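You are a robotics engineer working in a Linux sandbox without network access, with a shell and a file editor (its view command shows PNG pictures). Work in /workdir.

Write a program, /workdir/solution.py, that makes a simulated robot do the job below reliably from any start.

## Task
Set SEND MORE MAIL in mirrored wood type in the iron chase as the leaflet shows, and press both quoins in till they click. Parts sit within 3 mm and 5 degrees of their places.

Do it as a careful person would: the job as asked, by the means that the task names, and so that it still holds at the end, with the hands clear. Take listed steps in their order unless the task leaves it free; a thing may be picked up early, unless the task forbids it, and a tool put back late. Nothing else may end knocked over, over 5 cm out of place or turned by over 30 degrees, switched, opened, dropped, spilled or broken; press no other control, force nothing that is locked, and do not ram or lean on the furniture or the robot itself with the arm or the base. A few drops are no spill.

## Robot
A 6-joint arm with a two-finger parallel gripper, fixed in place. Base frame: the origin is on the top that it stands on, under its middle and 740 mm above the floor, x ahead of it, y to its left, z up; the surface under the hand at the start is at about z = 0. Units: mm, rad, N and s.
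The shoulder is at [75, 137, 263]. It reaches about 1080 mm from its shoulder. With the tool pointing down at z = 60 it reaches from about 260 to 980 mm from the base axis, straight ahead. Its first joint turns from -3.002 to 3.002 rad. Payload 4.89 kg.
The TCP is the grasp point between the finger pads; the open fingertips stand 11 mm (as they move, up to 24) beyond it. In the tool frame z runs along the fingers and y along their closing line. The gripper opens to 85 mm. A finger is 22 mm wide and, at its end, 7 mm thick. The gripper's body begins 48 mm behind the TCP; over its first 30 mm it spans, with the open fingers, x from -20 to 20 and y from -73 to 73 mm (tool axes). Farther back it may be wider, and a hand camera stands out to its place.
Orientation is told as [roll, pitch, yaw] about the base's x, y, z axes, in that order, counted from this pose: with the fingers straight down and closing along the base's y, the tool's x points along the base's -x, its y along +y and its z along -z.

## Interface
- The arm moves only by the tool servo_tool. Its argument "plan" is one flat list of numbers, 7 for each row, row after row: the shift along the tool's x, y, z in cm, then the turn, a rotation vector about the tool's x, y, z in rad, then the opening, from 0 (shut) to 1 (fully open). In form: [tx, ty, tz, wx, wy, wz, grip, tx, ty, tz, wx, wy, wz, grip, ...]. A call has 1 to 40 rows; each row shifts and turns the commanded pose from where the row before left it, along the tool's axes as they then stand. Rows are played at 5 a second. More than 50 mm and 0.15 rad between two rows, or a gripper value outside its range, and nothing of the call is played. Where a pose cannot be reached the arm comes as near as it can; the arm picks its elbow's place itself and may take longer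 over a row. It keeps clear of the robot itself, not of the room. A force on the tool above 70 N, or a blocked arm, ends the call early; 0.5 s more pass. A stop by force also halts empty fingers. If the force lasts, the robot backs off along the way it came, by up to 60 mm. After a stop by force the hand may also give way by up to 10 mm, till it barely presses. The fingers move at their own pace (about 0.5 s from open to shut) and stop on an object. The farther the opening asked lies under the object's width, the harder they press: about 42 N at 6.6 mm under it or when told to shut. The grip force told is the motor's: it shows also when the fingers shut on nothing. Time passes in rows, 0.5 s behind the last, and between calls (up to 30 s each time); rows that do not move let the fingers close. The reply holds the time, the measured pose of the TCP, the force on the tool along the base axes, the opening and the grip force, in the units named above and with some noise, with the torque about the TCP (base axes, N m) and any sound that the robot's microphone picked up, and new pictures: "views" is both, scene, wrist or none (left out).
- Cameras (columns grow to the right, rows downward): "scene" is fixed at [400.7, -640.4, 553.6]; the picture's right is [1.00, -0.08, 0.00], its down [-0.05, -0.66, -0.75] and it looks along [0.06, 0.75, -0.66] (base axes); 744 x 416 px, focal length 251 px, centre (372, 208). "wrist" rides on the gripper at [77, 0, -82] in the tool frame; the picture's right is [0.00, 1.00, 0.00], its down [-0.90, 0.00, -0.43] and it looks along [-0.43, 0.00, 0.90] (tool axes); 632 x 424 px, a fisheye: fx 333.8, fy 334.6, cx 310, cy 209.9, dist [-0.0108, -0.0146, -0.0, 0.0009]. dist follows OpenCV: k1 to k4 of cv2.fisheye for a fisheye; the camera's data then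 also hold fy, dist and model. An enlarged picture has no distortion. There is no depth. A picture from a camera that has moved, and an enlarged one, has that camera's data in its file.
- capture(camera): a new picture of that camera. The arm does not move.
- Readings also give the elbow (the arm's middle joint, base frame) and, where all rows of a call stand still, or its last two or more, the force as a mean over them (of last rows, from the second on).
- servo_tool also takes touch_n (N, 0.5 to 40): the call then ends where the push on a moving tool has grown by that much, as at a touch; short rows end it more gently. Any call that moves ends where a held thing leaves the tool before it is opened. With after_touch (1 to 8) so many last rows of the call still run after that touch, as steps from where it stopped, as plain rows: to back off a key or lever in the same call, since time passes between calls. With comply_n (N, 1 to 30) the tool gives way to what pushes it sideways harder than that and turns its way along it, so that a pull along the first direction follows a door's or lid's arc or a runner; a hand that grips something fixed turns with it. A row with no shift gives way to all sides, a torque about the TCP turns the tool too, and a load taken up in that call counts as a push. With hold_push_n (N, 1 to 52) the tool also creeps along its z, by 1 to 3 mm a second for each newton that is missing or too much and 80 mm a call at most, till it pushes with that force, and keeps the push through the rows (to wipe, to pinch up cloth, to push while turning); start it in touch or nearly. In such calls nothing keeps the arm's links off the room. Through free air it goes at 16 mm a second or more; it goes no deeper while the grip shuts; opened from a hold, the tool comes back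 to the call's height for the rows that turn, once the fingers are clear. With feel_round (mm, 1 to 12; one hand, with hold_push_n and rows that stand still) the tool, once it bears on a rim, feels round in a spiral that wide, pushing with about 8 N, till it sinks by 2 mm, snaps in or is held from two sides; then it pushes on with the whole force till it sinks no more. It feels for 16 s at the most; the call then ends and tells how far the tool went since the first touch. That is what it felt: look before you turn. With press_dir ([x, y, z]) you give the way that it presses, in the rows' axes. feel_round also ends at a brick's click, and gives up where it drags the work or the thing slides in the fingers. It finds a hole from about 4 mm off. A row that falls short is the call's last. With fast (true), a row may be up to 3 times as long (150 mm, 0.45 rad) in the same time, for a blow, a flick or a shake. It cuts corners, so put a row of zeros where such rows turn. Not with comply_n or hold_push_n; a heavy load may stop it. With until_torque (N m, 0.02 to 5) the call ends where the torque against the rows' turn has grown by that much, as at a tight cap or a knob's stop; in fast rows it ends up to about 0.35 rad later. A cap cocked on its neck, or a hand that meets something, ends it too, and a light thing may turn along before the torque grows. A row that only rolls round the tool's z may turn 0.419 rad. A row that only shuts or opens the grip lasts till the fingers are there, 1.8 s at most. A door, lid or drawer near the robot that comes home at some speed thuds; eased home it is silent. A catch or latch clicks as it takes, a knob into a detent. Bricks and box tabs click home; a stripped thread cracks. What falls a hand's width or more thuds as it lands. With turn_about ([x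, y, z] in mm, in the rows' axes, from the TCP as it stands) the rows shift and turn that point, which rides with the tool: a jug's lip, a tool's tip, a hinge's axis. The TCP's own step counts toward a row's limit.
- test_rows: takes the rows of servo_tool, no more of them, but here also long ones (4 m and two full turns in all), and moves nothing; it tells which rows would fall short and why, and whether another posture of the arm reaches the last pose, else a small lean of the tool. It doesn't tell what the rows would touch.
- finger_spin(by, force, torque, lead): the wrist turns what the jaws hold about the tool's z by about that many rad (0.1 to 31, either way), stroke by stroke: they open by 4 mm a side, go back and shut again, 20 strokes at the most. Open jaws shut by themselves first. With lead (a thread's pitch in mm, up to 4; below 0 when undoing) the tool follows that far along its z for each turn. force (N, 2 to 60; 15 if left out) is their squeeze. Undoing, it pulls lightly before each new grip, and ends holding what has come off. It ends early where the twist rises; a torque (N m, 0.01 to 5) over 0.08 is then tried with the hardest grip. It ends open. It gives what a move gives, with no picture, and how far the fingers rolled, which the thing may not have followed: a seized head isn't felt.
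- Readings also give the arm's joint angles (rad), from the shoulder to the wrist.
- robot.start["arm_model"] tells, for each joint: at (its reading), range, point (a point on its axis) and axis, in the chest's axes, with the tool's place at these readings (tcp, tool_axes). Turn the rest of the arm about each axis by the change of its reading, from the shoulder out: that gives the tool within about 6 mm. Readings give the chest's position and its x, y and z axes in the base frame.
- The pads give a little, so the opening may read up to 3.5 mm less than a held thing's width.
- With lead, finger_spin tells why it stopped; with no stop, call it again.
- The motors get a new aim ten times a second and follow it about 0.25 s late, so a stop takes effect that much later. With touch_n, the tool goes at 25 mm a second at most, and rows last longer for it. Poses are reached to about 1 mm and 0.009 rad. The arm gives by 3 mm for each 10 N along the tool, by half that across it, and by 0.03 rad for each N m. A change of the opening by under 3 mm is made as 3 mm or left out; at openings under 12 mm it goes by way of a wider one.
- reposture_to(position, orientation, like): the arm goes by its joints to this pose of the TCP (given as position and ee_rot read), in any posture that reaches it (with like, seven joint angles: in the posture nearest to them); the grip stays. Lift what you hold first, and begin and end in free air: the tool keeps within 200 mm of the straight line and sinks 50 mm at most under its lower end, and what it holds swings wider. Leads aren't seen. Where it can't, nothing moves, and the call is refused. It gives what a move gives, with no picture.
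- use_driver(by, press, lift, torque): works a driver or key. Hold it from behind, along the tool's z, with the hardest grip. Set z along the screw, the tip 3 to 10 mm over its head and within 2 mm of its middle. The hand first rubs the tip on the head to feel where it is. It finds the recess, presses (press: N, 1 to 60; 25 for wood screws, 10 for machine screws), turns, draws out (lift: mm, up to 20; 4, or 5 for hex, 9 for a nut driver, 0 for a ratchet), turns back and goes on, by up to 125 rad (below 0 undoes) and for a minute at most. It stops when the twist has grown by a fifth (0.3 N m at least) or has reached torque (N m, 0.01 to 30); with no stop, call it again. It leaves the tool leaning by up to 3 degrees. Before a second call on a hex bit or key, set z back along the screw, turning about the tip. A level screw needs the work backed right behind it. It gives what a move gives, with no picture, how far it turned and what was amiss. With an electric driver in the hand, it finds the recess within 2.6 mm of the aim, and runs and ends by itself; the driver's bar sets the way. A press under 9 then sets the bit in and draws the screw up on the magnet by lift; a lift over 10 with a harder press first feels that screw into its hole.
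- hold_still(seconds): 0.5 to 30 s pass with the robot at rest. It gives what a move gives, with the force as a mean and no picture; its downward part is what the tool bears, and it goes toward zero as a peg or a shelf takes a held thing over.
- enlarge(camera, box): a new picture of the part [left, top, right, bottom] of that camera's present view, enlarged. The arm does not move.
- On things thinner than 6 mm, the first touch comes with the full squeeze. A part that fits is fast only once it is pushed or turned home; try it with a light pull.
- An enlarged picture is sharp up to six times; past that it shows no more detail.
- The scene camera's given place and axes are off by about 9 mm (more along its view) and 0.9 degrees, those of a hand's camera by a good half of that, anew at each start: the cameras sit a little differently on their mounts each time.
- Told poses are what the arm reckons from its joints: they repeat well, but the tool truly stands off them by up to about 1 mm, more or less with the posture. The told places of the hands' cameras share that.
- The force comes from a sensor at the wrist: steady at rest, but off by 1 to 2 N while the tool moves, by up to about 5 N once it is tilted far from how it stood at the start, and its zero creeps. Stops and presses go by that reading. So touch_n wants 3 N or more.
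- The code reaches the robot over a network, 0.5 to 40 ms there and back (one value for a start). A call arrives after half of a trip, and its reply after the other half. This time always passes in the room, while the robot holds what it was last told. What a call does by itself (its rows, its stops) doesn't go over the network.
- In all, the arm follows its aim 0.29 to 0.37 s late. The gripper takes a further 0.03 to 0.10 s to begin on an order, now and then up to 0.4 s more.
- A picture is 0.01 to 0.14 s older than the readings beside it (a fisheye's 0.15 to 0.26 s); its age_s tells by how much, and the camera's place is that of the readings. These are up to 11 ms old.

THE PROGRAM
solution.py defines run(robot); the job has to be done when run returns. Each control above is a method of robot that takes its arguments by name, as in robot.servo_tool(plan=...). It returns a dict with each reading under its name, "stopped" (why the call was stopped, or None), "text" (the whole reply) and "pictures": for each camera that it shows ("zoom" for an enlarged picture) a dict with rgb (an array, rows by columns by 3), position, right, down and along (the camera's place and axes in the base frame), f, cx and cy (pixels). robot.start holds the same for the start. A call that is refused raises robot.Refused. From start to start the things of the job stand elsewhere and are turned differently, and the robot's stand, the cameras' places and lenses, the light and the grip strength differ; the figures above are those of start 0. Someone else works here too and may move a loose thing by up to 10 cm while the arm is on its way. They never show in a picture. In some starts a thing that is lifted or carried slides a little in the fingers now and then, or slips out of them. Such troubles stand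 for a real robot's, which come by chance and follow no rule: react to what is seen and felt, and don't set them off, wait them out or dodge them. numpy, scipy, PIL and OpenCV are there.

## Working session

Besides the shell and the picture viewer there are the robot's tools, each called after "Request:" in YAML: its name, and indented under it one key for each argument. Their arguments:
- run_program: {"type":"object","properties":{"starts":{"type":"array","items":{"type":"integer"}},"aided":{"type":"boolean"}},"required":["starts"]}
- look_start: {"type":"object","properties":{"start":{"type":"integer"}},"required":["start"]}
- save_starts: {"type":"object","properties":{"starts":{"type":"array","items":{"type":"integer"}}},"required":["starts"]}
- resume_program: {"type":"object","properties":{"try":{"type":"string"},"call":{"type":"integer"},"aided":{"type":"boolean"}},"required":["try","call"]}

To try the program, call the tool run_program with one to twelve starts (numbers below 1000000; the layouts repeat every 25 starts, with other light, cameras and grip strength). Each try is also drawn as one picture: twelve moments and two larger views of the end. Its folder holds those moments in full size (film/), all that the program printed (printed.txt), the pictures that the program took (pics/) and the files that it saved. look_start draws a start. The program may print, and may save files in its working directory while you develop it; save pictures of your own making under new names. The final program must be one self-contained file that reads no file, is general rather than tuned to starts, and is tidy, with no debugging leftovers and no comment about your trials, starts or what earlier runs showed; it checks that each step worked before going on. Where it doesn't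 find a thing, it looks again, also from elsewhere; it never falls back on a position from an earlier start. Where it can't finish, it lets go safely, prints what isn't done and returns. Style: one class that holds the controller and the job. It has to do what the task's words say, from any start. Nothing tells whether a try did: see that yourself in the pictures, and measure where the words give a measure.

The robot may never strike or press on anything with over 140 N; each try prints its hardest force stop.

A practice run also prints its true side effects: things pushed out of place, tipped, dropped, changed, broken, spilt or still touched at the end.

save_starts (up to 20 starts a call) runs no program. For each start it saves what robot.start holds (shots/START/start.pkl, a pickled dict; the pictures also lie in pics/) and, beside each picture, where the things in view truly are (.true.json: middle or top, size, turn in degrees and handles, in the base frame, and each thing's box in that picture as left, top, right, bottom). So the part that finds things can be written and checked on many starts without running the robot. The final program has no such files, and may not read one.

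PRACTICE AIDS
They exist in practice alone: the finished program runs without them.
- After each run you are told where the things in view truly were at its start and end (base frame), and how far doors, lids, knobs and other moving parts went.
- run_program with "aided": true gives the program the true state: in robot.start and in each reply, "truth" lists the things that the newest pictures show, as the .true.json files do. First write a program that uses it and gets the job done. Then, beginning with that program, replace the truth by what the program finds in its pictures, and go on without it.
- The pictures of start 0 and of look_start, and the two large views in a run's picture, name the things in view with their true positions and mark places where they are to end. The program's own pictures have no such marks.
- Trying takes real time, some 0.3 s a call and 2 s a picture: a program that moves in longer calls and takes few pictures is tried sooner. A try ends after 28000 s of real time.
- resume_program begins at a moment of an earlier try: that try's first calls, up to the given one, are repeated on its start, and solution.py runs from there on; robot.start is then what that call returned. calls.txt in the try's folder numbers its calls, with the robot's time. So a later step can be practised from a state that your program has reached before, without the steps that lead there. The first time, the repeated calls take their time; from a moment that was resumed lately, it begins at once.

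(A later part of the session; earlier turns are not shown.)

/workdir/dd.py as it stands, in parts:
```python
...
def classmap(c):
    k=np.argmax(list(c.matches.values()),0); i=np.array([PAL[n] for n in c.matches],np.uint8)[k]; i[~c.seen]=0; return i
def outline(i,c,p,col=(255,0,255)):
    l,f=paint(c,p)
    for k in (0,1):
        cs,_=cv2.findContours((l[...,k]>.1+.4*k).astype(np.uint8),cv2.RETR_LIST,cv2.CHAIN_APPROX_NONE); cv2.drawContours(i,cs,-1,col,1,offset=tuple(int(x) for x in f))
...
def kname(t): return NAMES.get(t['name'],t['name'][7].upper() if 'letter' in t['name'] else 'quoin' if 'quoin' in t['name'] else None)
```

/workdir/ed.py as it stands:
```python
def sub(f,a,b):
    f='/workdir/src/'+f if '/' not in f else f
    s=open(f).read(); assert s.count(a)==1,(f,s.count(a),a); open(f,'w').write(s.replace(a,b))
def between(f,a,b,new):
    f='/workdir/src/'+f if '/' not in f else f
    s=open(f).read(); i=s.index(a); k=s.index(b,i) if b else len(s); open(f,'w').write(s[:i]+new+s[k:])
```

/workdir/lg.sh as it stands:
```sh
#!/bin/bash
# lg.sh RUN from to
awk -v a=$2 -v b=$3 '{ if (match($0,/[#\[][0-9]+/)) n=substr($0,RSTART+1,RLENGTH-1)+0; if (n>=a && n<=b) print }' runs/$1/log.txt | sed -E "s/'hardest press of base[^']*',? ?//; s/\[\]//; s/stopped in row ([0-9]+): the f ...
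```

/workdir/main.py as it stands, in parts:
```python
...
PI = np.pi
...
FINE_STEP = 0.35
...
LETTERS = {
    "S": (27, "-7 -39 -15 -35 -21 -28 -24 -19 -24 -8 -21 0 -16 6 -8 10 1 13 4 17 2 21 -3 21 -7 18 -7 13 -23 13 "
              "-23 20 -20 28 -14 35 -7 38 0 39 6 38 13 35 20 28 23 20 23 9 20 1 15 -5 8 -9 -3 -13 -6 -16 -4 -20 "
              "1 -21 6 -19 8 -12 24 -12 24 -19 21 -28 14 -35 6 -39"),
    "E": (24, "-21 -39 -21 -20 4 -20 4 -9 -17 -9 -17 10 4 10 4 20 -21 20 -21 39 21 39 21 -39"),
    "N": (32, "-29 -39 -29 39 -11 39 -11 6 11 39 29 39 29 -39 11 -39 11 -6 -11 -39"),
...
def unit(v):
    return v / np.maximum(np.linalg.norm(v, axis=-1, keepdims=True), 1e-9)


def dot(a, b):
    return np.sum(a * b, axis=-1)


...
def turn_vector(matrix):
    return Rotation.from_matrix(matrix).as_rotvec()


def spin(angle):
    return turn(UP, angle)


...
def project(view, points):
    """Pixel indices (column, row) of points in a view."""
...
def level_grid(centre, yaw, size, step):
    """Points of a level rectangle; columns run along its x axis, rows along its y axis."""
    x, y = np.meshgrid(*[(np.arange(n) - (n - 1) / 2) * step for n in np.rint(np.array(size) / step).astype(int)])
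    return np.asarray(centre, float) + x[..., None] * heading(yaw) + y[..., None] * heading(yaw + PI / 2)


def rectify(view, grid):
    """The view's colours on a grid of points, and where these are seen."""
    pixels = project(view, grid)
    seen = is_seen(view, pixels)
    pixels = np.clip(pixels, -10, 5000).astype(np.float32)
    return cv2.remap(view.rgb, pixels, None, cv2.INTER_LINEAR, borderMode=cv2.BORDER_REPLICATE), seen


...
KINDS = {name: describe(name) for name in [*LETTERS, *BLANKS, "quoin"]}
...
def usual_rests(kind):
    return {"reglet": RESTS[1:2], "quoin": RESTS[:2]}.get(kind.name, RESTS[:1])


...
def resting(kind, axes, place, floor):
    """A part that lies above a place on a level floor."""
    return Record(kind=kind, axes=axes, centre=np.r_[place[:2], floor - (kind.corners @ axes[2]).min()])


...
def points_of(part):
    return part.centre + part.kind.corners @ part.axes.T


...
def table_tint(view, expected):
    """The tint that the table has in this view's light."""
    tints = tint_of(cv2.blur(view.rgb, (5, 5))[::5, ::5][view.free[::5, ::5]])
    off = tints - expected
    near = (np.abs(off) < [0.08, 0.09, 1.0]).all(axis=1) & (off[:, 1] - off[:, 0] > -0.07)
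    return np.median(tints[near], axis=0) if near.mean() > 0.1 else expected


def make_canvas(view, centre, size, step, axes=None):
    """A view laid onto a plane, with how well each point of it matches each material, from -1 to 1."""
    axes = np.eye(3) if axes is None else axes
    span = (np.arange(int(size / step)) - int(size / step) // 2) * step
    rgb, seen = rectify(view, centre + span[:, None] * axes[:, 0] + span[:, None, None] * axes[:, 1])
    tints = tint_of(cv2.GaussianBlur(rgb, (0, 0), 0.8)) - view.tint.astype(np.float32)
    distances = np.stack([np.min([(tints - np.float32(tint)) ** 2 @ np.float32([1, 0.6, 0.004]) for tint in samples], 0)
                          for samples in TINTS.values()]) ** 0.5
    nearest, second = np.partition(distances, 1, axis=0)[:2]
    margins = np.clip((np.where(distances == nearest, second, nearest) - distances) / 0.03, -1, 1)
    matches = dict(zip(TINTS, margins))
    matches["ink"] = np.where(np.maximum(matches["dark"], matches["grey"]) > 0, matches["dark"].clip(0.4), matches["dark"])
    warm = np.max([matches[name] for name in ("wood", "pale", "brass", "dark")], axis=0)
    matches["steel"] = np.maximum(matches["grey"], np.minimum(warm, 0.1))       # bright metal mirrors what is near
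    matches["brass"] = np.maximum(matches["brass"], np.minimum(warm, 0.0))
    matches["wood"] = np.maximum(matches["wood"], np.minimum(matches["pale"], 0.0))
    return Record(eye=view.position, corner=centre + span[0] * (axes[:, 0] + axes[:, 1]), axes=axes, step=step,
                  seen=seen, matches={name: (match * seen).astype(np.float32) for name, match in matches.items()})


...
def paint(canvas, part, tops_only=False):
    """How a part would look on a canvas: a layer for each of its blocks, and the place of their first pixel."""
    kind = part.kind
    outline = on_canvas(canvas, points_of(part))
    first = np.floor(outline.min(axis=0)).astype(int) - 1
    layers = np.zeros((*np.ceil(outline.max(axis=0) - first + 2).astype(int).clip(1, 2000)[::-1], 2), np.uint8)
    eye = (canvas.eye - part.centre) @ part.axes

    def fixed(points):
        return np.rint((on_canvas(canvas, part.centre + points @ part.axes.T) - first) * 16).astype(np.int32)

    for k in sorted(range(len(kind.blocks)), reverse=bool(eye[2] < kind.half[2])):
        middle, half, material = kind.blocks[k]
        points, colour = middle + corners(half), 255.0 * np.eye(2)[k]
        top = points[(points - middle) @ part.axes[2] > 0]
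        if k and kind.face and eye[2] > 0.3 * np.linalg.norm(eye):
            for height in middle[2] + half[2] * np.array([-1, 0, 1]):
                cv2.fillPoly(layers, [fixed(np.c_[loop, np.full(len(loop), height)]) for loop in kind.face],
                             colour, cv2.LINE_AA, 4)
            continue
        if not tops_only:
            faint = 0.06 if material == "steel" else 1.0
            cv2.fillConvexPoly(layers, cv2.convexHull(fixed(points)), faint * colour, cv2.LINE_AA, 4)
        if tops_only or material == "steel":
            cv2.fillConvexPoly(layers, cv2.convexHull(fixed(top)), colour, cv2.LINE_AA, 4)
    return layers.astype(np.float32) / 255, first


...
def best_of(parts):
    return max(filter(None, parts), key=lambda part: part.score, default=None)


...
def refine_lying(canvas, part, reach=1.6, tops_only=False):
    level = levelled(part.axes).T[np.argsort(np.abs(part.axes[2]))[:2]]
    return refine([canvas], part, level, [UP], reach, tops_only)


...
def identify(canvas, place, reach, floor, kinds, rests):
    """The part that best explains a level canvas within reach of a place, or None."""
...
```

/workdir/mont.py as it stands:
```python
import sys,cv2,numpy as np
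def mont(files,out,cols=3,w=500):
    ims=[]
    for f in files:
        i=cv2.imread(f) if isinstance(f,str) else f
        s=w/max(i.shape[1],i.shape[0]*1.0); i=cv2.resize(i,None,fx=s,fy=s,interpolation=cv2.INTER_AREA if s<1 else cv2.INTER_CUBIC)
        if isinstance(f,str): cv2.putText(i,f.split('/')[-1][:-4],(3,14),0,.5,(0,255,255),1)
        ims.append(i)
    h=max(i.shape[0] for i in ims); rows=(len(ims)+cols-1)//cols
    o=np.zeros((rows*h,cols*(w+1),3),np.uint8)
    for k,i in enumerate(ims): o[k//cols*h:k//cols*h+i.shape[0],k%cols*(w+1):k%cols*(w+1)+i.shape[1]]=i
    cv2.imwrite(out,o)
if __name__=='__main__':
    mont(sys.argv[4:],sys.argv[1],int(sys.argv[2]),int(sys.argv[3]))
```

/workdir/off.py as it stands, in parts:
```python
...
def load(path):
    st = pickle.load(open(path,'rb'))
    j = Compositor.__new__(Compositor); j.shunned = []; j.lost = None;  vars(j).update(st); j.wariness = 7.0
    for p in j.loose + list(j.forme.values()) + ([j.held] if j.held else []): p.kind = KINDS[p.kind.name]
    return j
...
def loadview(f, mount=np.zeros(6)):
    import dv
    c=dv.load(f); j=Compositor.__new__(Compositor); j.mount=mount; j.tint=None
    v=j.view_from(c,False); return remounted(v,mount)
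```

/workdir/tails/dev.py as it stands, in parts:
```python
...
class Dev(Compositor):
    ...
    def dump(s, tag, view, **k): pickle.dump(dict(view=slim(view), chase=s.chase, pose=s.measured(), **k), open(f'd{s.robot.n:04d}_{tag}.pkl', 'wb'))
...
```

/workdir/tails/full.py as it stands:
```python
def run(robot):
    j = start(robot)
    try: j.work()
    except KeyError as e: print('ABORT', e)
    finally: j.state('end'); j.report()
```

```bash
cd /workdir && ./lg.sh 032_start7 345 366 260; python3 - <<'E'
import pickle,cv2,numpy as np,glob
from mont import mont
ims=[]
for f in ['runs/032_start6/pics/109_zoom.png','runs/032_start8/pics/088_zoom.png','runs/032_start8/pics/087_zoom.png']:
    im=cv2.imread(f)
    if im is not None: ims.append(im)
for f in ['runs/032_start6/d0278_study.pkl','runs/032_start6/d0302_study.pkl']:
    d=pickle.load(open(f,'rb'))
    for v in d.get('views',[d.get('view')])[:2]:
        ims.append(v['rgb'][:,:,::-1].copy())
mont(ims,'v/a.png',4,330)
E
sed -n '66,70p' runs/032_start8/calls.txt; ls runs/032_start8/pics/ | grep png | sed -n '12,30p' | tr '\n' ' '
```

```text
 #345 t568 rows1 [17.8 -17.8 61.1] F [1.4, -0.2, -0.3] op 0.0 38.1 
[345] short 0.2
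 #346 t570 rows6 [72. 17.8 87.2] F [1.0, 0.1, -0.3] op 0.0 38.8 
 #347 enlarge
[347] INSPECT O off [-0.8 -1. 0. ] yaw 0.7 q 0.89
[347] FILL 7 R
[347] grip R at [-263.3 -60.9 10. ] up [0. 0. 1.] yaw -91.0 q 0.73 (array([-20.5, 0. , 0. , -64.4]), 0.0, np.float64(56.0), None) 0.1s
 #348 t574 rows17 [-263.7 -60.2 89.1] F [0.3, 0.3, 0.5] op 56.8 0.1 
 #349 enlarge
[349] note R at [-263.8 -60.7 10. ] up [0. 0. 1.] yaw -91.9 q 0.76
 #350 t575 rows1 [-264.1 -59.4 60.8] F [0.8, 0.3, 0.5] op 56.8 0.0 
 #351 t577 rows6 T [-263.9 -60. 33.9] F [0.8, -0.6, 0.9] op 56.8 0.0 
 #352 t578 rows1 [-263.9 -60. 33.9] F [0.8, -0.3, 0.8] op 42.0 39.8 
 #353 t580 rows2 [-263.9 -60. 33.9] F [0.7, -0.1, 1.0] op 42.0 39.7 
 #354 t581 rows3 [-264.1 -60.3 69.9] F [0.2, 0.2, -0.7] op 42.0 39.3 
 #355 t585 rows17 [-17.2 -43.8 74.7] F [1.0, -0.2, 0.3] op 42.0 39.5 
 #356 t587 rows6 T [-17.3 -43.7 44.8] F [0.9, 0.5, 1.1] op 42.0 40.0 
 #357 t589 rows4 T [-17.4 -43.8 39.9] F [0.9, 0.6, 1.5] op 42.0 39.1 ['STOP4
 #358 t590 rows1 [-17.3 -43.9 41.1] F [0.6, 0.5, 0.5] op 42.0 39.5 
 #359 t592 rows11 T [-17.3 8.3 41.4] F [1.0, 0.8, 0.2] op 42.0 38.6 
 #360 t594 rows7 T [-9.1 8.6 41.1] F [2.1, -1.4, -0.1] op 42.0 39.0 ['STOP7
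 #361 t595 rows1 [-8.8 7.9 41. ] F [3.6, 3.2, 0.6] op 49.3 0.1 ['stopped in row 1: the force on the tool passed its limit at 70 N (the readings are from after the stop); the c']
 #362 t597 rows2 [-8.9 7.9 40.9] F [0.7, 0.3, 0.6] op 46.7 0.1 
 #363 t598 rows3 [-9. 8.2 65.1] F [0.6, 0.3, -0.2] op 46.7 0.1 
 #364 t600 rows5 [-9.1 -26.7 60.7] F [0.2, 0.6, 0.3] op 0.0 38.5 
 #365 t602 rows5 T [-8.6 -27.2 41.4] F [0.8, 0.6, 0.8] op 0.0 38.5 
 #366 t604 rows11 T [-8.7 -14.4 42.5] F [0.8, 0.7, 0.0] op 0.0 38.2 ['STOP10
66 117.3 s enlarge
67 117.9 s enlarge
68 118.5 s enlarge
69 119.1 s enlarge
70 119.8 s enlarge
054_wrist.png 056_wrist.png 069_wrist.png 071_wrist.png 072_zoom.png 073_zoom.png 075_zoom.png 076_zoom.png 077_zoom.png 078_zoom.png 079_zoom.png 080_zoom.png 081_zoom.png 082_zoom.png 083_zoom.png 084_zoom.png 085_zoom.png 086_zoom.png 088_zoom.png [ WARN:0@0.041] global loadsave.cpp:275 findDecoder imread_('runs/032_start8/pics/087_zoom.png'): can't open/read file: check file path/integrity
```

View /workdir/v/a.png

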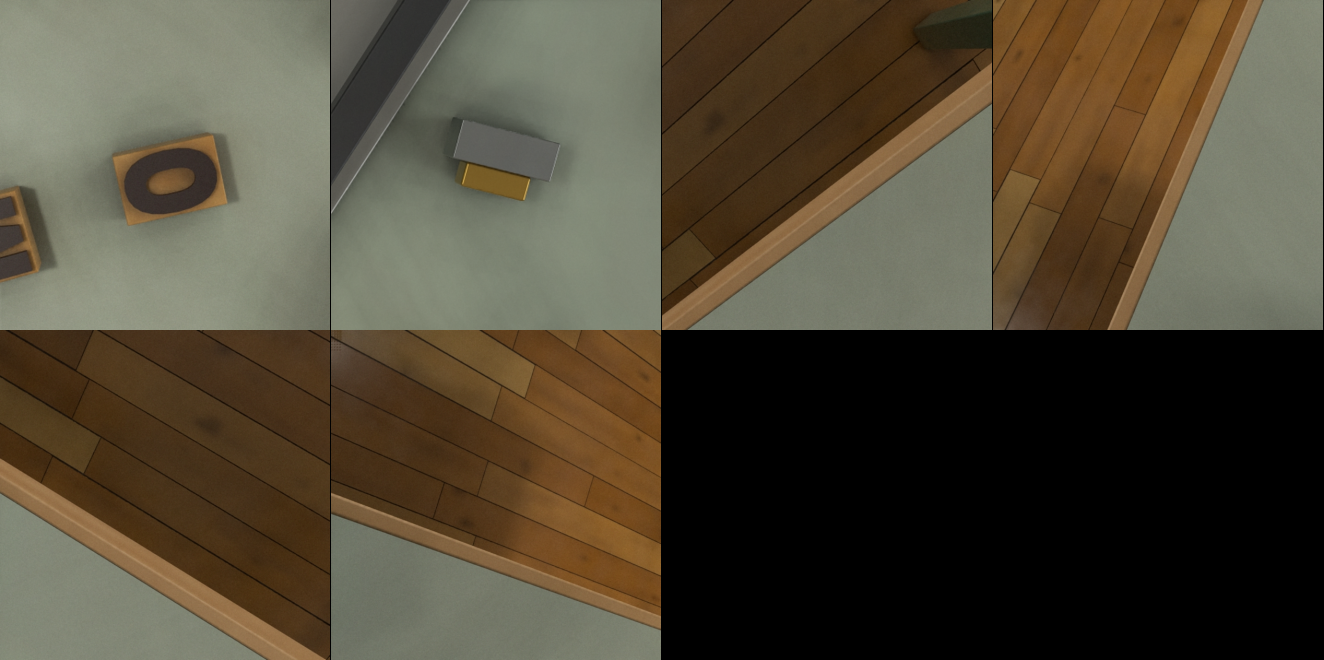

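```bash
cd /workdir && ls runs/032_start6/pics | head -8; cat runs/032_start6/pics/109_zoom.json | head -c 600; echo; ls runs/032_start6/pics/*true* 2>/dev/null | wc -l; cat t3.py | head -40; ls runs/032_start6 | grep -v '^d0\|state_s' | tr '\n' ' '
```

```text
000_scene.json
000_scene.png
000_wrist.json
000_wrist.png
003_wrist.json
003_wrist.png
006_wrist.json
006_wrist.png
{"position": [407.5, -324.8, 444.5], "right": [0.6826, -0.7289, 0.054], "down": [-0.7275, -0.6704, 0.1458], "along": [-0.0701, -0.1388, -0.9878], "f": 2000.8, "cx": 300.2, "cy": 423.5, "age_s": 0.203}
0
from dd import *
RUNS=['014_start0','014_start1','014_start2','014_start3','014_start9','014_start10','013_start4','013_start7']
def items():
  for f in RUNS:
    D=pickle.load(open(f'runs/{f}/data.pkl','rb'))
    for k,d in D['views']:
        if k!='zoom': continue
        v=fat(d); t=min(D['truth'],key=lambda t:np.linalg.norm(project(v,np.array(t['centre'],float))-np.array(v.free.shape[::-1])/2))
        yield f,v,t
def tint(rgb):
    l=np.log(rgb+4); return np.stack([l[...,0]-l[...,1],l[...,1]-l[...,2],l[...,1]],-1)
if __name__=='__main__':
    G={}; pts={}
    for f,v,t in items():
        n=t['name']; c=np.array(t['centre'],float); c[2]=t['foot_top_z'][1]
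        T=np.median(tint(v.rgb)[v.free][::7],0)
        if 'letter' in n:
            rgb,seen=rectify(v,level_grid(c,np.radians(t['yaw']),(48,56),.2)); x=tint(cv2.GaussianBlur(rgb,(0,0),1))-T
            G.setdefault(n[7],[]).append((x,np.linalg.norm((v.position-c)[:2])/v.position[2]))
        else:
            sz=(100,9) if 'reglet' in n else (9,30) if 'spacer' in n else (10,120) if 'side' in n else (110,10)
            rgb,seen=rectify(v,level_grid(c,np.radians(t['yaw']),sz,.5)); pts.setdefault(n,[]).append(np.median((tint(rgb)-T).reshape(-1,3),0))
        x=(tint(cv2.GaussianBlur(v.rgb,(0,0),2))-T)[v.free]; x=x[np.hypot(x[:,0],x[:,1])<.09]; pts.setdefault('table99',[]).append(np.percentile(abs(x),98,axis=0)); pts.setdefault('T',[]).append(T)
    ims=[];out={}
    for L,xs in G.items():
        ink=[np.clip((x[...,0]>.07)*1.,0,1)*np.clip((.3-x[...,1])/.15+.5,0,1)*np.clip((x[...,0]-.02)/.06,0,1) for x,_ in xs]
        ref=np.mean(ink,0).astype(np.float32)
        for it in range(3):
            al=[];Ws=[]
            for i in ink:
                W=np.eye(2,3,dtype=np.float32); _,W=cv2.findTransformECC(cv2.GaussianBlur(ref,(0,0),3),cv2.GaussianBlur(i.astype(np.float32),(0,0),3),W,cv2.MOTION_EUCLIDEAN); Ws.append(W)
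                al.append(cv2.warpAffine(i.astype(np.float32),W,i.shape[::-1],flags=cv2.INTER_LINEAR|cv2.WARP_INVERSE_MAP))
            ref=np.mean(al,0).astype(np.float32)
        out[L]=ref; ims.append(cv2.cvtColor((ref[::-1]*255).astype(np.uint8),cv2.COLOR_GRAY2BGR))
        for (x,_),W in zip(xs,Ws):
            x=cv2.warpAffine(x,W,ref.shape[::-1],flags=cv2.INTER_LINEAR|cv2.WARP_INVERSE_MAP)
            pts.setdefault('ink',[]).append(np.median(x[cv2.erode(ref,np.ones((7,7)))>.8],0))
            m=x[(x[...,1]>.3)&(x[...,0]>.2)]; pts.setdefault('wood',[]).append(np.median(m,0)); pts.setdefault('wood5',[]).append(np.percentile(m,10,axis=0))
    pickle.dump(out,open('data/glyph_avg.pkl','wb')); mont(ims,'v/a.png',5,280)
    for k,a in pts.items(): a=np.array(a); print(k,len(a),a.min(0),np.median(a,0),a.max(0))
calls.txt film film.png log.txt pics printed.txt solution.py state_end.pkl 
```

```bash
cd /workdir && ls shots shots/0 shots/0/pics 2>/dev/null | head -30; cat dd.py | head -30
```

```text
shots:
0
1
10
11
2
3
4
5
6
7
8
9

shots/0:
pics
start.pkl

shots/0/pics:
000_scene.json
000_scene.png
000_scene.true.json
000_wrist.json
000_wrist.png
000_wrist.true.json
import pickle,numpy as np,cv2,glob,time
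from main import *
from mont import mont
np.set_printoptions(suppress=True,precision=2,linewidth=200)
def fat(d):
    v=Record(**d); v.rgb=d['rgb'].astype(np.float32); v.free=np.unpackbits(d['free'])[:d['shape'][0]*d['shape'][1]].reshape(d['shape'])>0; return v
def bgr(v): 
    i=np.ascontiguousarray(v.rgb[...,::-1]).astype(np.uint8); i[~v.free]=(i[~v.free]*[1,.5,.5]+[0,0,40]).astype(np.uint8); return i
def poly(i,v,P,col=(0,0,255)):
    P=np.concatenate([np.linspace(a,b,12) for a,b in zip(P,np.roll(P,-1,0))]); cv2.polylines(i,[(project(v,P)*16).astype(np.int32)],True,col,1,cv2.LINE_AA,4)
def drawstand(i,v,s):
    w=STAND_HALF_WIDTH; poly(i,v,s.centre+np.array([[-w,0,0],[w,0,0],[w,STAND_LEAN,STAND_HEIGHT],[-w,STAND_LEAN,STAND_HEIGHT]])@s.axes.T)
PAL=dict(steel=(200,200,200),table=(90,120,90),grey=(160,160,160),wood=(40,140,230),dark=(40,20,60),pale=(170,230,250),red=(30,30,200),brass=(0,255,255),ink=(40,20,60))
def classmap(c):
    k=np.argmax(list(c.matches.values()),0); i=np.array([PAL[n] for n in c.matches],np.uint8)[k]; i[~c.seen]=0; return i
def outline(i,c,p,col=(255,0,255)):
    l,f=paint(c,p)
    for k in (0,1):
        cs,_=cv2.findContours((l[...,k]>.1+.4*k).astype(np.uint8),cv2.RETR_LIST,cv2.CHAIN_APPROX_NONE); cv2.drawContours(i,cs,-1,col,1,offset=tuple(int(x) for x in f))
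NAMES={'thin reglet strip':'reglet','blank spacer':'spacer','side furniture strip':'side strip','foot furniture strip':'foot strip'}
def kname(t): return NAMES.get(t['name'],t['name'][7].upper() if 'letter' in t['name'] else 'quoin' if 'quoin' in t['name'] else None)
```

Request:
save_starts:
  starts: [0,1,2,3,4,5,6,7,8,9,10,11]

```text
shots/0: start.pkl, pics/000_scene.true.json, pics/000_wrist.true.json
shots/1: start.pkl, pics/000_scene.true.json, pics/000_wrist.true.json
shots/2: start.pkl, pics/000_scene.true.json, pics/000_wrist.true.json
shots/3: start.pkl, pics/000_scene.true.json, pics/000_wrist.true.json
shots/4: start.pkl, pics/000_scene.true.json, pics/000_wrist.true.json
shots/5: start.pkl, pics/000_scene.true.json, pics/000_wrist.true.json
shots/6: start.pkl, pics/000_scene.true.json, pics/000_wrist.true.json
shots/7: start.pkl, pics/000_scene.true.json, pics/000_wrist.true.json
shots/8: start.pkl, pics/000_scene.true.json, pics/000_wrist.true.json
shots/9: start.pkl, pics/000_scene.true.json, pics/000_wrist.true.json
shots/10: start.pkl, pics/000_scene.true.json, pics/000_wrist.true.json
shots/11: start.pkl, pics/000_scene.true.json, pics/000_wrist.true.json
```

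```bash
cd /workdir && cat > ds.py <<'E'
# dataset of (run, pic, view, truth) for letters at their start places
from dd import *
import json, os, re
from off import load, loadview
def truth(start):
    T = {}
    for f in glob.glob(f'shots/{start%25}/pics/*.true.json'):
        d = json.load(open(f)); d = d if isinstance(d, list) else d.get('things', d)
        for t in d:
            if 'centre' in t: T[(t['name'], tuple(np.round(t['centre'])))] = t
    return list(T.values())
def items(runs=None, letters=True):
    for r in runs or sorted(glob.glob('runs/03[0-9]_start*')):
        if not os.path.exists(r + '/state_s00.pkl'): continue
        j = load(r + '/state_s00.pkl'); T = truth(int(r.split('start')[1]))
        for f in sorted(glob.glob(r + '/pics/*_zoom.png'), key=lambda f: int(os.path.basename(f).split('_')[0]))[:150]:
            v = None; c = json.load(open(f[:-4] + '.json'))
            for t in T:
                k = kname(t)
                if k is None or (k in LETTERS) != letters: continue
                p = resting(KINDS[k], spin(np.radians(t['yaw'])) @ usual_rests(KINDS[k])[-1], np.array(t['centre'], float), j.table)
                if dot(unit(p.centre - c['position']), np.array(c['along'])) < 0.93 and np.linalg.norm(p.centre - c['position']) > 250: continue
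                v = v or loadview(f, j.mount)
                q = project(v, points_of(p)); h, w = v.free.shape
                if (q > 8).all() and (q < [w - 8, h - 8]).all():
                    if not hasattr(v, 'tint'): v.tint = table_tint(v, j.tint)
                    yield r, f, v, p, j
if __name__ == '__main__':
    out = []
    for r, f, v, p, j in items():
        cv = make_canvas(v, p.centre, 90, FINE_STEP); q = refine_lying(cv, p, 3.2)
        if q.quality > 0.45: out.append((r, f, p.kind.name, q.centre, q.axes))
    pickle.dump(out, open('data/letters.pkl', 'wb')); print(len(out), Counter(o[2] for o in out))
E
time python3 ds.py
```

```text
222 Counter({'D': 61, 'M': 31, 'S': 24, 'E': 23, 'L': 16, 'I': 15, 'A': 15, 'O': 14, 'N': 13, 'R': 10})
real	0m30.117s
user	0m26.735s
sys	0m0.829s
```

```bash
cd /workdir && cat > t23.py <<'E'
from ds import *
import sys
J = {}
def data():
    for r, f, name, c, a in pickle.load(open('data/letters.pkl', 'rb')):
        j = J.setdefault(r, None) or J.__setitem__(r, load(r + '/state_s00.pkl')) or J[r]
        v = loadview(f, j.mount); v.tint = table_tint(v, j.tint)
        yield f, v, Record(kind=KINDS[name], centre=c, axes=a), j
if __name__ == '__main__':
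    ims = []; n = 0; t0 = time.time()
    for f, v, p, j in data():
        cv = make_canvas(v, p.centre + [3, -2, 0], 130, FINE_STEP); n += 1
        q = identify(cv, p.centre + [3, -2, 0], 18, j.table, KINDS.values(), usual_rests); t = refine_lying(cv, p)
        dy = np.degrees(turn_vector(q.axes @ p.axes.T)[2]); dy = (dy + 90) % 180 - 90 if len(p.kind.alike) > 1 else dy
        if q.kind is not p.kind or abs(dy) > 5:
            print(f[5:], p.kind.name, q.kind.name, round(dy), f'true {t.score:.0f} {t.quality:.2f} got {q.score:.0f} {q.quality:.2f} px/mm {v.fx / np.linalg.norm(v.position - p.centre):.1f}')
            i = classmap(cv); outline(i, cv, q); g = rectify(v, level_grid(p.centre + [3, -2, 0], 0, (130, 130), FINE_STEP))[0][..., ::-1].astype(np.uint8)
            ims += [g[70:-70, 70:-70], i[70:-70, 70:-70]]
    print(n, time.time() - t0); ims and mont(ims[:32], 'v/a.png', 8, 200)
E
python3 t23.py
```

```text
032_start6/pics/021_zoom.png M N -3 true 1892 0.65 got 1902 0.69 px/mm 1.1
032_start7/pics/014_zoom.png M N 1 true 2176 0.72 got 2234 0.77 px/mm 1.2
222 146.15636253356934
```

View /workdir/v/a.png

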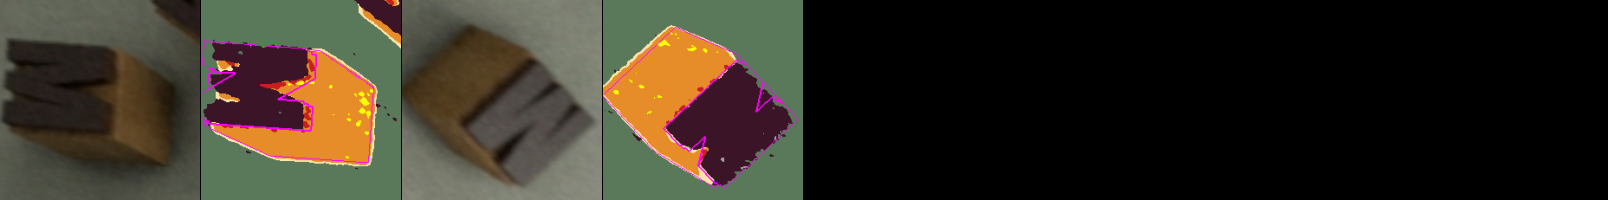

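```bash
cd /workdir && cat > t24.py <<'E'
from t23 import *
rng = np.random.default_rng(0); k = 0
for f, v, p, j in data():
    if p.kind.name != 'D' or ('032_start6' not in f and '032_start8' not in f): continue
    c = project(v, p.centre); 
    if np.abs(c / v.free.shape[::-1] - .5).max() > .1: continue
    k += 1
    if k > 8: break
    res = []
    for _ in range(5):
        o = p.centre + np.r_[rng.uniform(-6, 6, 2), 0]
        cv = make_canvas(v, o, 135, FINE_STEP)
        q = identify(cv, o, 18, j.table, KINDS.values(), usual_rests); res.append(f'{q.kind.name}{q.score:.0f}')
    print(f[5:], res, round(refine_lying(cv, p).score), round(refine_lying(cv, Record(kind=KINDS['O'], centre=p.centre, axes=p.axes)).score))
E
python3 t24.py
```

```text
(no output)
```

```bash
cd /workdir && python3 - <<'E'
from ds import *
for r,f,n,c,a in pickle.load(open('data/letters.pkl','rb')):
    if n=='D' and ('032_start6' in f or '032_start8' in f): print(f[5:],end=' ')
for s in (6,8): print([ (t['centre'],t['yaw']) for t in truth(s) if kname(t)=='D'], len(truth(s)))
E
```

```text
[([514.0, -392.0, 12.0], 12.0)] 16
[([294.0, -190.0, 12.0], 8.0)] 16
```

```bash
cd /workdir && python3 - <<'E'
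from ds import *
ims=[]
for r,f,v,p,j in items(['runs/032_start6','runs/032_start8']):
    if p.kind.name!='D': continue
    cv = make_canvas(v, p.centre, 90, FINE_STEP); q = refine_lying(cv, p, 3.2)
    print(f,round(q.quality,2),q.centre-p.centre)
    i = classmap(cv); outline(i, cv, q); g = rectify(v, level_grid(p.centre, 0, (90, 90), FINE_STEP))[0][..., ::-1].astype(np.uint8)
    ims+=[g,i]
print(len(ims)); ims and mont(ims[:16],'v/a.png',8,200)
E
ls -la data/letters.pkl; python3 -c "
import pickle; from collections import Counter; print(Counter(o[0] for o in pickle.load(open('/workdir/data/letters.pkl','rb'))))"
```

```text
0
-rw-r--r-- 1 agent agent 45305 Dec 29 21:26 data/letters.pkl
Counter({'runs/030_start4': 50, 'runs/032_start7': 27, 'runs/031_start4': 25, 'runs/030_start3': 22, 'runs/031_start2': 21, 'runs/031_start1': 20, 'runs/031_start0': 19, 'runs/032_start5': 15, 'runs/032_start6': 13, 'runs/032_start8': 10})
```

```bash
cd /workdir && python3 - <<'E'
from ed import *
sub('./ds.py', "                if dot(unit(p.centre - c['position']), np.array(c['along'])) < 0.93 and np.linalg.norm(p.centre - c['position']) > 250: continue\n", "                if dot(unit(p.centre - c['position']), np.array(c['along'])) < 0.3 or np.linalg.norm((p.centre - c['position'])[:2]) > 1.2 * c['position'][2]: continue\n")
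E
python3 - <<'E'
from ds import *
ims=[]
for r,f,v,p,j in items(['runs/032_start6','runs/032_start8']):
    if p.kind.name!='D': continue
    cv = make_canvas(v, p.centre, 90, FINE_STEP); q = refine_lying(cv, p, 3.2)
    print(f,round(q.quality,2),q.centre-p.centre)
    i = classmap(cv); outline(i, cv, q); g = rectify(v, level_grid(p.centre, 0, (90, 90), FINE_STEP))[0][..., ::-1].astype(np.uint8)
    ims+=[g,i]
    if len(ims)>=16: break
print(len(ims)); ims and mont(ims[:16],'v/a.png',8,200)
E
```

```text
runs/032_start6/pics/073_zoom.png 0.73 [ 2.1 -0.4  0. ]
runs/032_start8/pics/086_zoom.png 0.69 [0.8 0.1 0. ]
4
```

View /workdir/v/a.png

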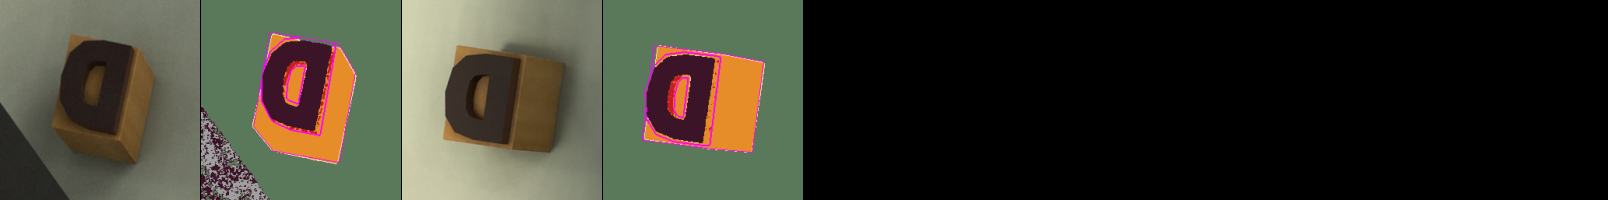

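```bash
cd /workdir && python3 ds.py && cat > t25.py <<'E'
from t23 import *
import main
def margins(only=None):
    rows = []
    for f, v, p, j in data():
        if only and p.kind.name not in only: continue
        cv = make_canvas(v, p.centre, 100, FINE_STEP); t = refine_lying(cv, p)
        slant = np.degrees(np.arctan2(np.linalg.norm((v.position - p.centre)[:2]), v.position[2] - p.centre[2]))
        alts = [refine_lying(cv, Record(kind=KINDS[n], centre=t.centre, axes=spin(a) @ t.axes)) for n in LETTERS for a in (0, PI)[:3 - len(KINDS[n].alike)]
                if (n != p.kind.name or a) and abs(LETTERS[n][0] - 2 * p.kind.half[0]) < 6 and (p.kind.name != 'S' or n == 'S')]
        b = best_of(alts)
        if b: rows.append((p.kind.name, b.kind.name, t.score - b.score, slant, np.linalg.norm(v.position - p.centre), t.quality, f[5:]))
    for n in LETTERS:
        for lab, sel in (('near', lambda r: r[4] < 230), ('far', lambda r: r[4] >= 230)):
            R = sorted([r for r in rows if r[0] == n and sel(r)], key=lambda r: r[2])
            if R: print(n, lab, len(R), 'med %.0f' % np.median([r[2] for r in R]), 'q %.2f' % np.median([r[5] for r in R]), ' '.join(f'{r[1]}:{r[2]:.0f}@{r[3]:.0f}' for r in R[:5]))
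if __name__ == '__main__': margins(sys.argv[1] if len(sys.argv) > 1 else None)
E
time python3 t25.py
```

```text
365 Counter({'D': 68, 'E': 57, 'M': 56, 'L': 33, 'S': 30, 'I': 26, 'N': 26, 'A': 23, 'R': 23, 'O': 23})
S near 17 med 18 q 0.76 S:2@26 S:2@20 S:9@25 S:10@27 S:11@24
S far 13 med 11 q 0.72 S:-1@17 S:2@15 S:6@23 S:8@39 S:9@15
E near 17 med 363 q 0.78 E:273@40 E:313@1 L:326@26 E:329@24 R:345@24
E far 40 med 242 q 0.70 E:144@47 E:149@47 E:157@45 E:163@42 E:166@47
N near 8 med 326 q 0.76 M:315@25 M:317@27 M:320@26 M:322@25 M:330@25
N far 18 med 326 q 0.71 D:228@48 D:232@48 D:234@48 D:238@48 M:258@49
D near 37 med 165 q 0.78 O:52@23 O:100@26 O:102@25 O:125@24 O:127@24
D far 31 med 130 q 0.76 O:-166@43 O:-34@47 O:-27@36 O:62@19 O:98@16
M near 16 med 263 q 0.78 N:186@26 N:192@27 N:194@26 N:202@25 N:202@25
M far 40 med 186 q 0.73 N:-56@44 N:-17@50 N:16@46 N:18@44 N:31@48
O near 7 med 336 q 0.81 D:325@27 D:328@26 D:332@26 D:336@24 D:337@25
O far 16 med 366 q 0.76 D:-51@32 D:-10@32 D:35@39 D:123@46 D:123@46
R near 7 med 271 q 0.72 E:238@25 E:240@25 E:255@23 E:271@27 E:284@26
R far 16 med 187 q 0.69 E:75@44 E:86@45 E:88@45 E:89@45 E:104@45
A near 8 med 598 q 0.80 R:569@28 R:581@14 R:583@25 R:594@26 R:602@25
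A far 15 med 597 q 0.79 S:303@36 S:435@45 S:506@44 S:512@31 S:514@33
L near 8 med 559 q 0.79 E:526@20 E:533@28 E:535@25 E:545@26 E:574@26
L far 25 med 588 q 0.74 E:489@17 E:498@17 E:502@23 E:516@42 E:521@42
real	1m21.104s
user	1m20.343s
sys	0m0.302s
```

```bash
cd /workdir && python3 - <<'E'
from t23 import *
ims=[];seen=Counter()
for f,v,p,j in data():
    d=np.linalg.norm(v.position-p.centre)
    key=(p.kind.name,f.split('/')[1])
    if p.kind.name not in 'SDM' or d>230 or seen[key] or sum(k[0]==p.kind.name for k in seen if seen[k])>=4: continue
    seen[key]+=1
    cv=make_canvas(v,p.centre,70,FINE_STEP); q=refine_lying(cv,p)
    i=classmap(cv); outline(i,cv,q); g=rectify(v,level_grid(p.centre,0,(70,70),FINE_STEP/2))[0][...,::-1].astype(np.uint8)
    ims+=[g,i]
mont(ims[:24],'v/a.png',6,260)
E
```

```text
(no output)
```

View /workdir/v/a.png

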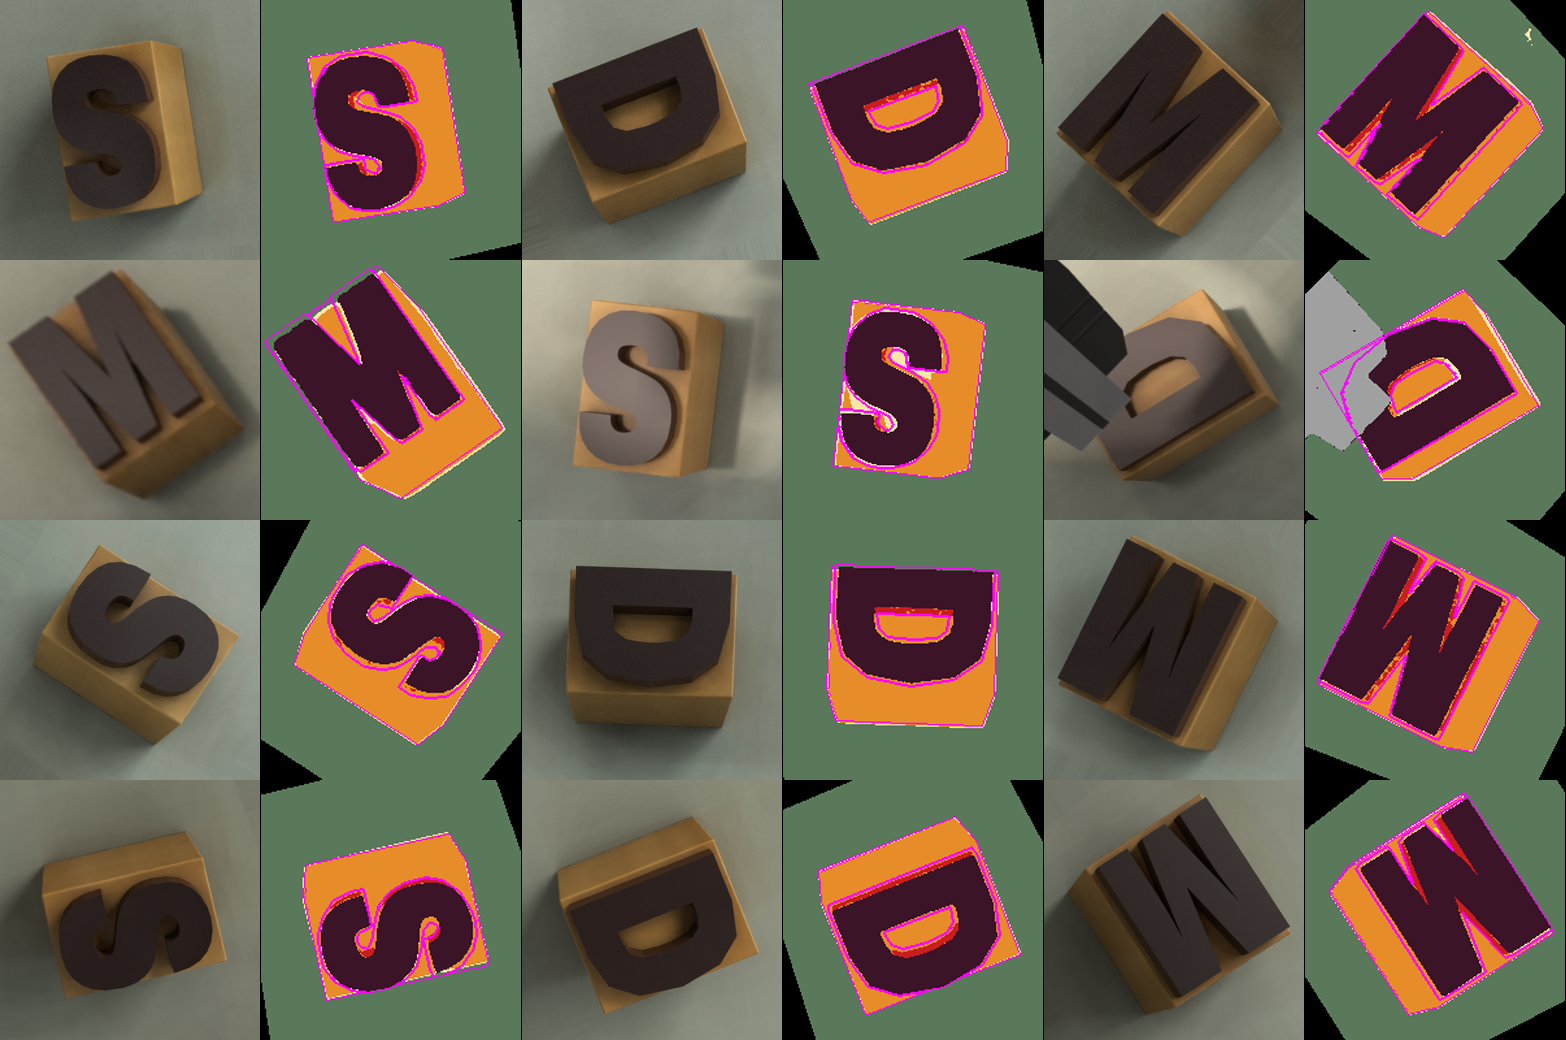

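```bash
cd /workdir && python3 - <<'E'
from ed import *
sub('25_parts.py', '''    warm = np.max(''', '''    matches["ink"] = np.maximum(matches["ink"], matches["red"].clip(max=0.7))    # the wood reddens a face's walls
    warm = np.max(''')
E
./build.sh tails/full.py; python3 t25.py SDMO > /tmp/a.txt &
cd /workdir; mkdir -p /tmp/v2; sed 's/colour, cv2.LINE_AA, 4)/colour, cv2.LINE_8, 4)/' main.py > /tmp/v2/main.py; sed 's/^from t23/import sys; sys.path.insert(0,"\/tmp\/v2"); import main; sys.path.pop(0)\nfrom t23/' t25.py > t25b.py; python3 t25b.py SDMO; wait; echo; cat /tmp/a.txt
```

```text
S near 17 med 22 q 0.76 S:-3@25 S:4@24 S:5@20 S:7@24 S:9@26
S far 13 med 16 q 0.75 S:4@39 S:5@23 S:7@39 S:11@38 S:12@17
D near 37 med 178 q 0.79 O:76@25 O:79@23 O:125@24 O:127@24 O:129@24
D far 31 med 129 q 0.76 O:-141@43 O:-26@47 O:26@36 O:56@19 O:118@7
M near 16 med 280 q 0.83 N:198@27 N:207@26 N:230@26 N:235@27 N:239@25
M far 40 med 198 q 0.77 N:-38@44 N:-5@50 M:32@44 M:42@46 N:53@46
O near 7 med 346 q 0.84 D:332@27 D:338@26 D:341@26 D:346@25 D:350@25
O far 16 med 371 q 0.79 D:-41@32 D:4@32 D:41@39 D:139@46 D:151@46

S near 17 med 29 q 0.77 S:2@20 S:3@26 S:10@25 S:11@24 S:12@27
S far 13 med 12 q 0.75 S:-1@17 S:2@15 S:6@23 S:8@39 S:9@15
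D near 37 med 172 q 0.79 O:54@23 O:102@25 O:125@24 O:128@24 O:130@24
D far 31 med 132 q 0.77 O:-138@43 O:-29@47 O:23@36 O:65@19 O:99@16
M near 16 med 280 q 0.83 N:201@26 N:214@27 N:226@26 N:228@25 N:247@27
M far 40 med 211 q 0.77 N:-42@44 N:4@50 M:30@44 M:37@46 N:47@46
O near 7 med 353 q 0.84 D:334@27 D:340@26 D:341@26 D:353@25 D:354@24
O far 16 med 367 q 0.79 D:-40@32 D:3@32 D:40@39 D:135@46 D:139@46
```

```bash
cd /workdir && python3 - <<'E'
from t23 import *
ims=[]
for f,v,p,j in data():
    if p.kind.name not in 'DOM': continue
    d=np.linalg.norm(v.position-p.centre)
    if d<230: continue
    cv=make_canvas(v,p.centre,90,FINE_STEP); q=refine_lying(cv,p)
    o=best_of(refine_lying(cv,Record(kind=KINDS[dict(D='O',O='D',M='N')[p.kind.name]],centre=q.centre,axes=spin(a)@q.axes)) for a in (0,PI))
    if q.score-o.score<45:
        print(f[5:],p.kind.name,round(q.score),round(o.score),round(q.quality,2),round(o.quality,2),round(d))
        i=classmap(cv); outline(i,cv,q); k=classmap(cv); outline(k,cv,o); g=rectify(v,level_grid(p.centre,0,(90,90),FINE_STEP))[0][...,::-1].astype(np.uint8)
        ims+=[g,i,k]
mont(ims[:27],'v/a.png',9,175)
E
```

```text
030_start4/pics/067_zoom.png O 1276 1316 0.68 0.67 504
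031_start2/pics/025_zoom.png M 1778 1821 0.72 0.78 297
031_start4/pics/067_zoom.png O 1317 1314 0.71 0.67 503
032_start6/pics/073_zoom.png D 1616 1593 0.78 0.81 536
032_start7/pics/019_zoom.png D 1746 1774 0.72 0.78 320
032_start7/pics/019_zoom.png M 2081 2077 0.74 0.77 340
032_start8/pics/086_zoom.png D 1584 1721 0.73 0.83 596
032_start8/pics/330_zoom.png O 1341 1301 0.66 0.6 557
```

View /workdir/v/a.png

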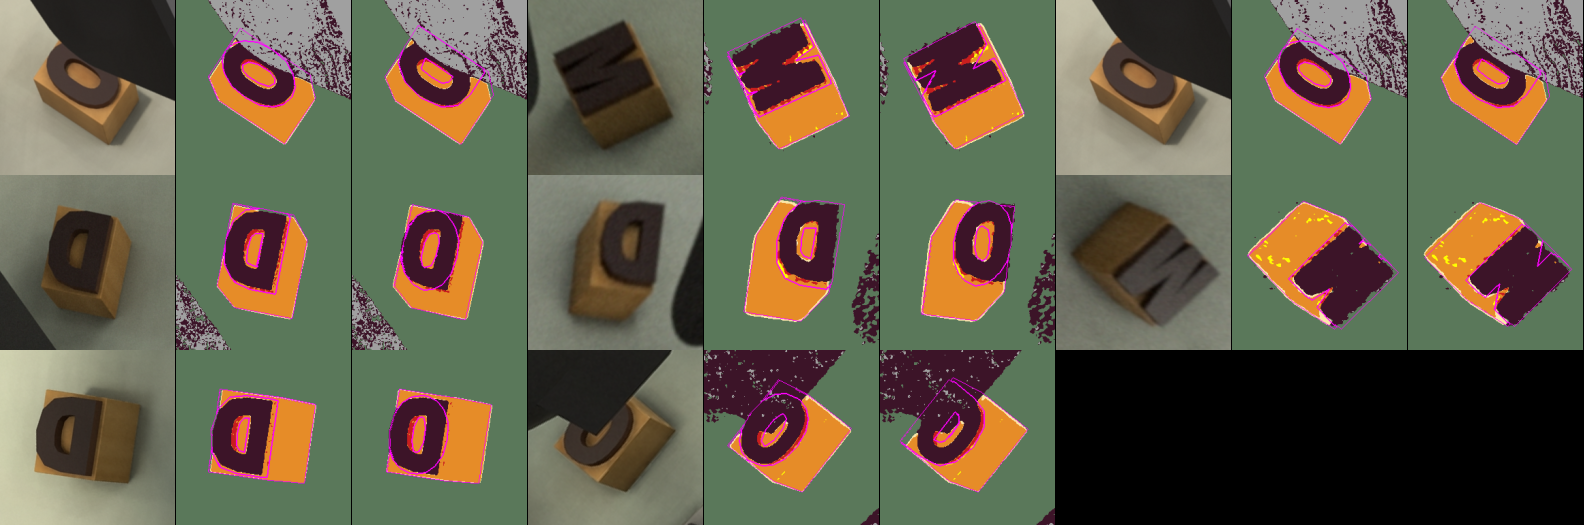

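```bash
cd /workdir && python3 - <<'E'
from ed import *
sub('25_parts.py', '''            for height in middle[2] + half[2] * np.array([-1, 0, 1]):
                cv2.fillPoly(layers, [fixed(np.c_[loop, np.full(len(loop), height)]) for loop in kind.face],
                             colour, cv2.LINE_AA, 4)
''', '''            for rise, shade in ((-1, (128, 128)), (0, (128, 128)), (1, colour)):      # its walls may look like either
                loops = [fixed(np.c_[loop, np.full(len(loop), middle[2] + rise * half[2])]) for loop in kind.face]
                cv2.fillPoly(layers, loops, shade, cv2.LINE_AA, 4)
''')
E
./build.sh tails/full.py; python3 t25.py SDMO > /tmp/a.txt &
cd /workdir; sleep 1; sed 's/shade, cv2.LINE_AA, 4)/shade, cv2.LINE_8, 4)/; s/(-1, (128, 128)), (0, (128, 128))/(-1, (140, 115)), (0, (100, 155))/' main.py > /tmp/v2/main.py;  python3 t25b.py SDMO; wait; echo; cat /tmp/a.txt
```

```text
S near 17 med 34 q 0.80 S:22@26 S:23@24 S:23@26 S:27@26 S:28@20
S far 13 med 21 q 0.78 S:11@17 S:14@38 S:16@39 S:17@15 S:20@39
D near 37 med 216 q 0.82 O:159@23 O:162@24 O:165@23 O:167@24 O:167@24
D far 31 med 154 q 0.78 O:-25@43 O:19@47 O:112@19 O:123@36 O:136@7
M near 16 med 351 q 0.84 N:269@26 N:286@26 N:287@27 N:302@25 N:303@27
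M far 40 med 260 q 0.78 M:29@46 N:44@44 N:53@50 M:69@44 N:99@46
O near 7 med 367 q 0.86 D:363@26 D:363@27 D:364@24 D:367@25 D:371@25
O far 16 med 388 q 0.79 D:-21@32 D:18@32 D:64@39 D:121@46 D:125@46

S near 17 med 32 q 0.80 S:20@25 S:25@20 S:26@26 S:27@27 S:27@26
S far 13 med 20 q 0.78 S:8@44 S:8@38 S:14@39 S:16@5 S:17@17
D near 37 med 223 q 0.82 O:175@23 O:176@23 O:177@23 O:179@24 O:181@24
D far 31 med 161 q 0.78 O:-13@43 O:33@47 O:115@36 O:116@19 O:133@7
M near 16 med 351 q 0.83 N:275@26 N:277@27 N:286@27 N:288@26 N:291@25
M far 40 med 253 q 0.78 M:32@46 N:54@44 M:68@44 N:73@50 N:88@46
O near 7 med 365 q 0.85 D:346@26 D:353@27 D:361@24 D:365@25 D:367@25
O far 16 med 383 q 0.79 D:-24@32 D:14@32 D:55@39 D:126@46 D:132@46
```

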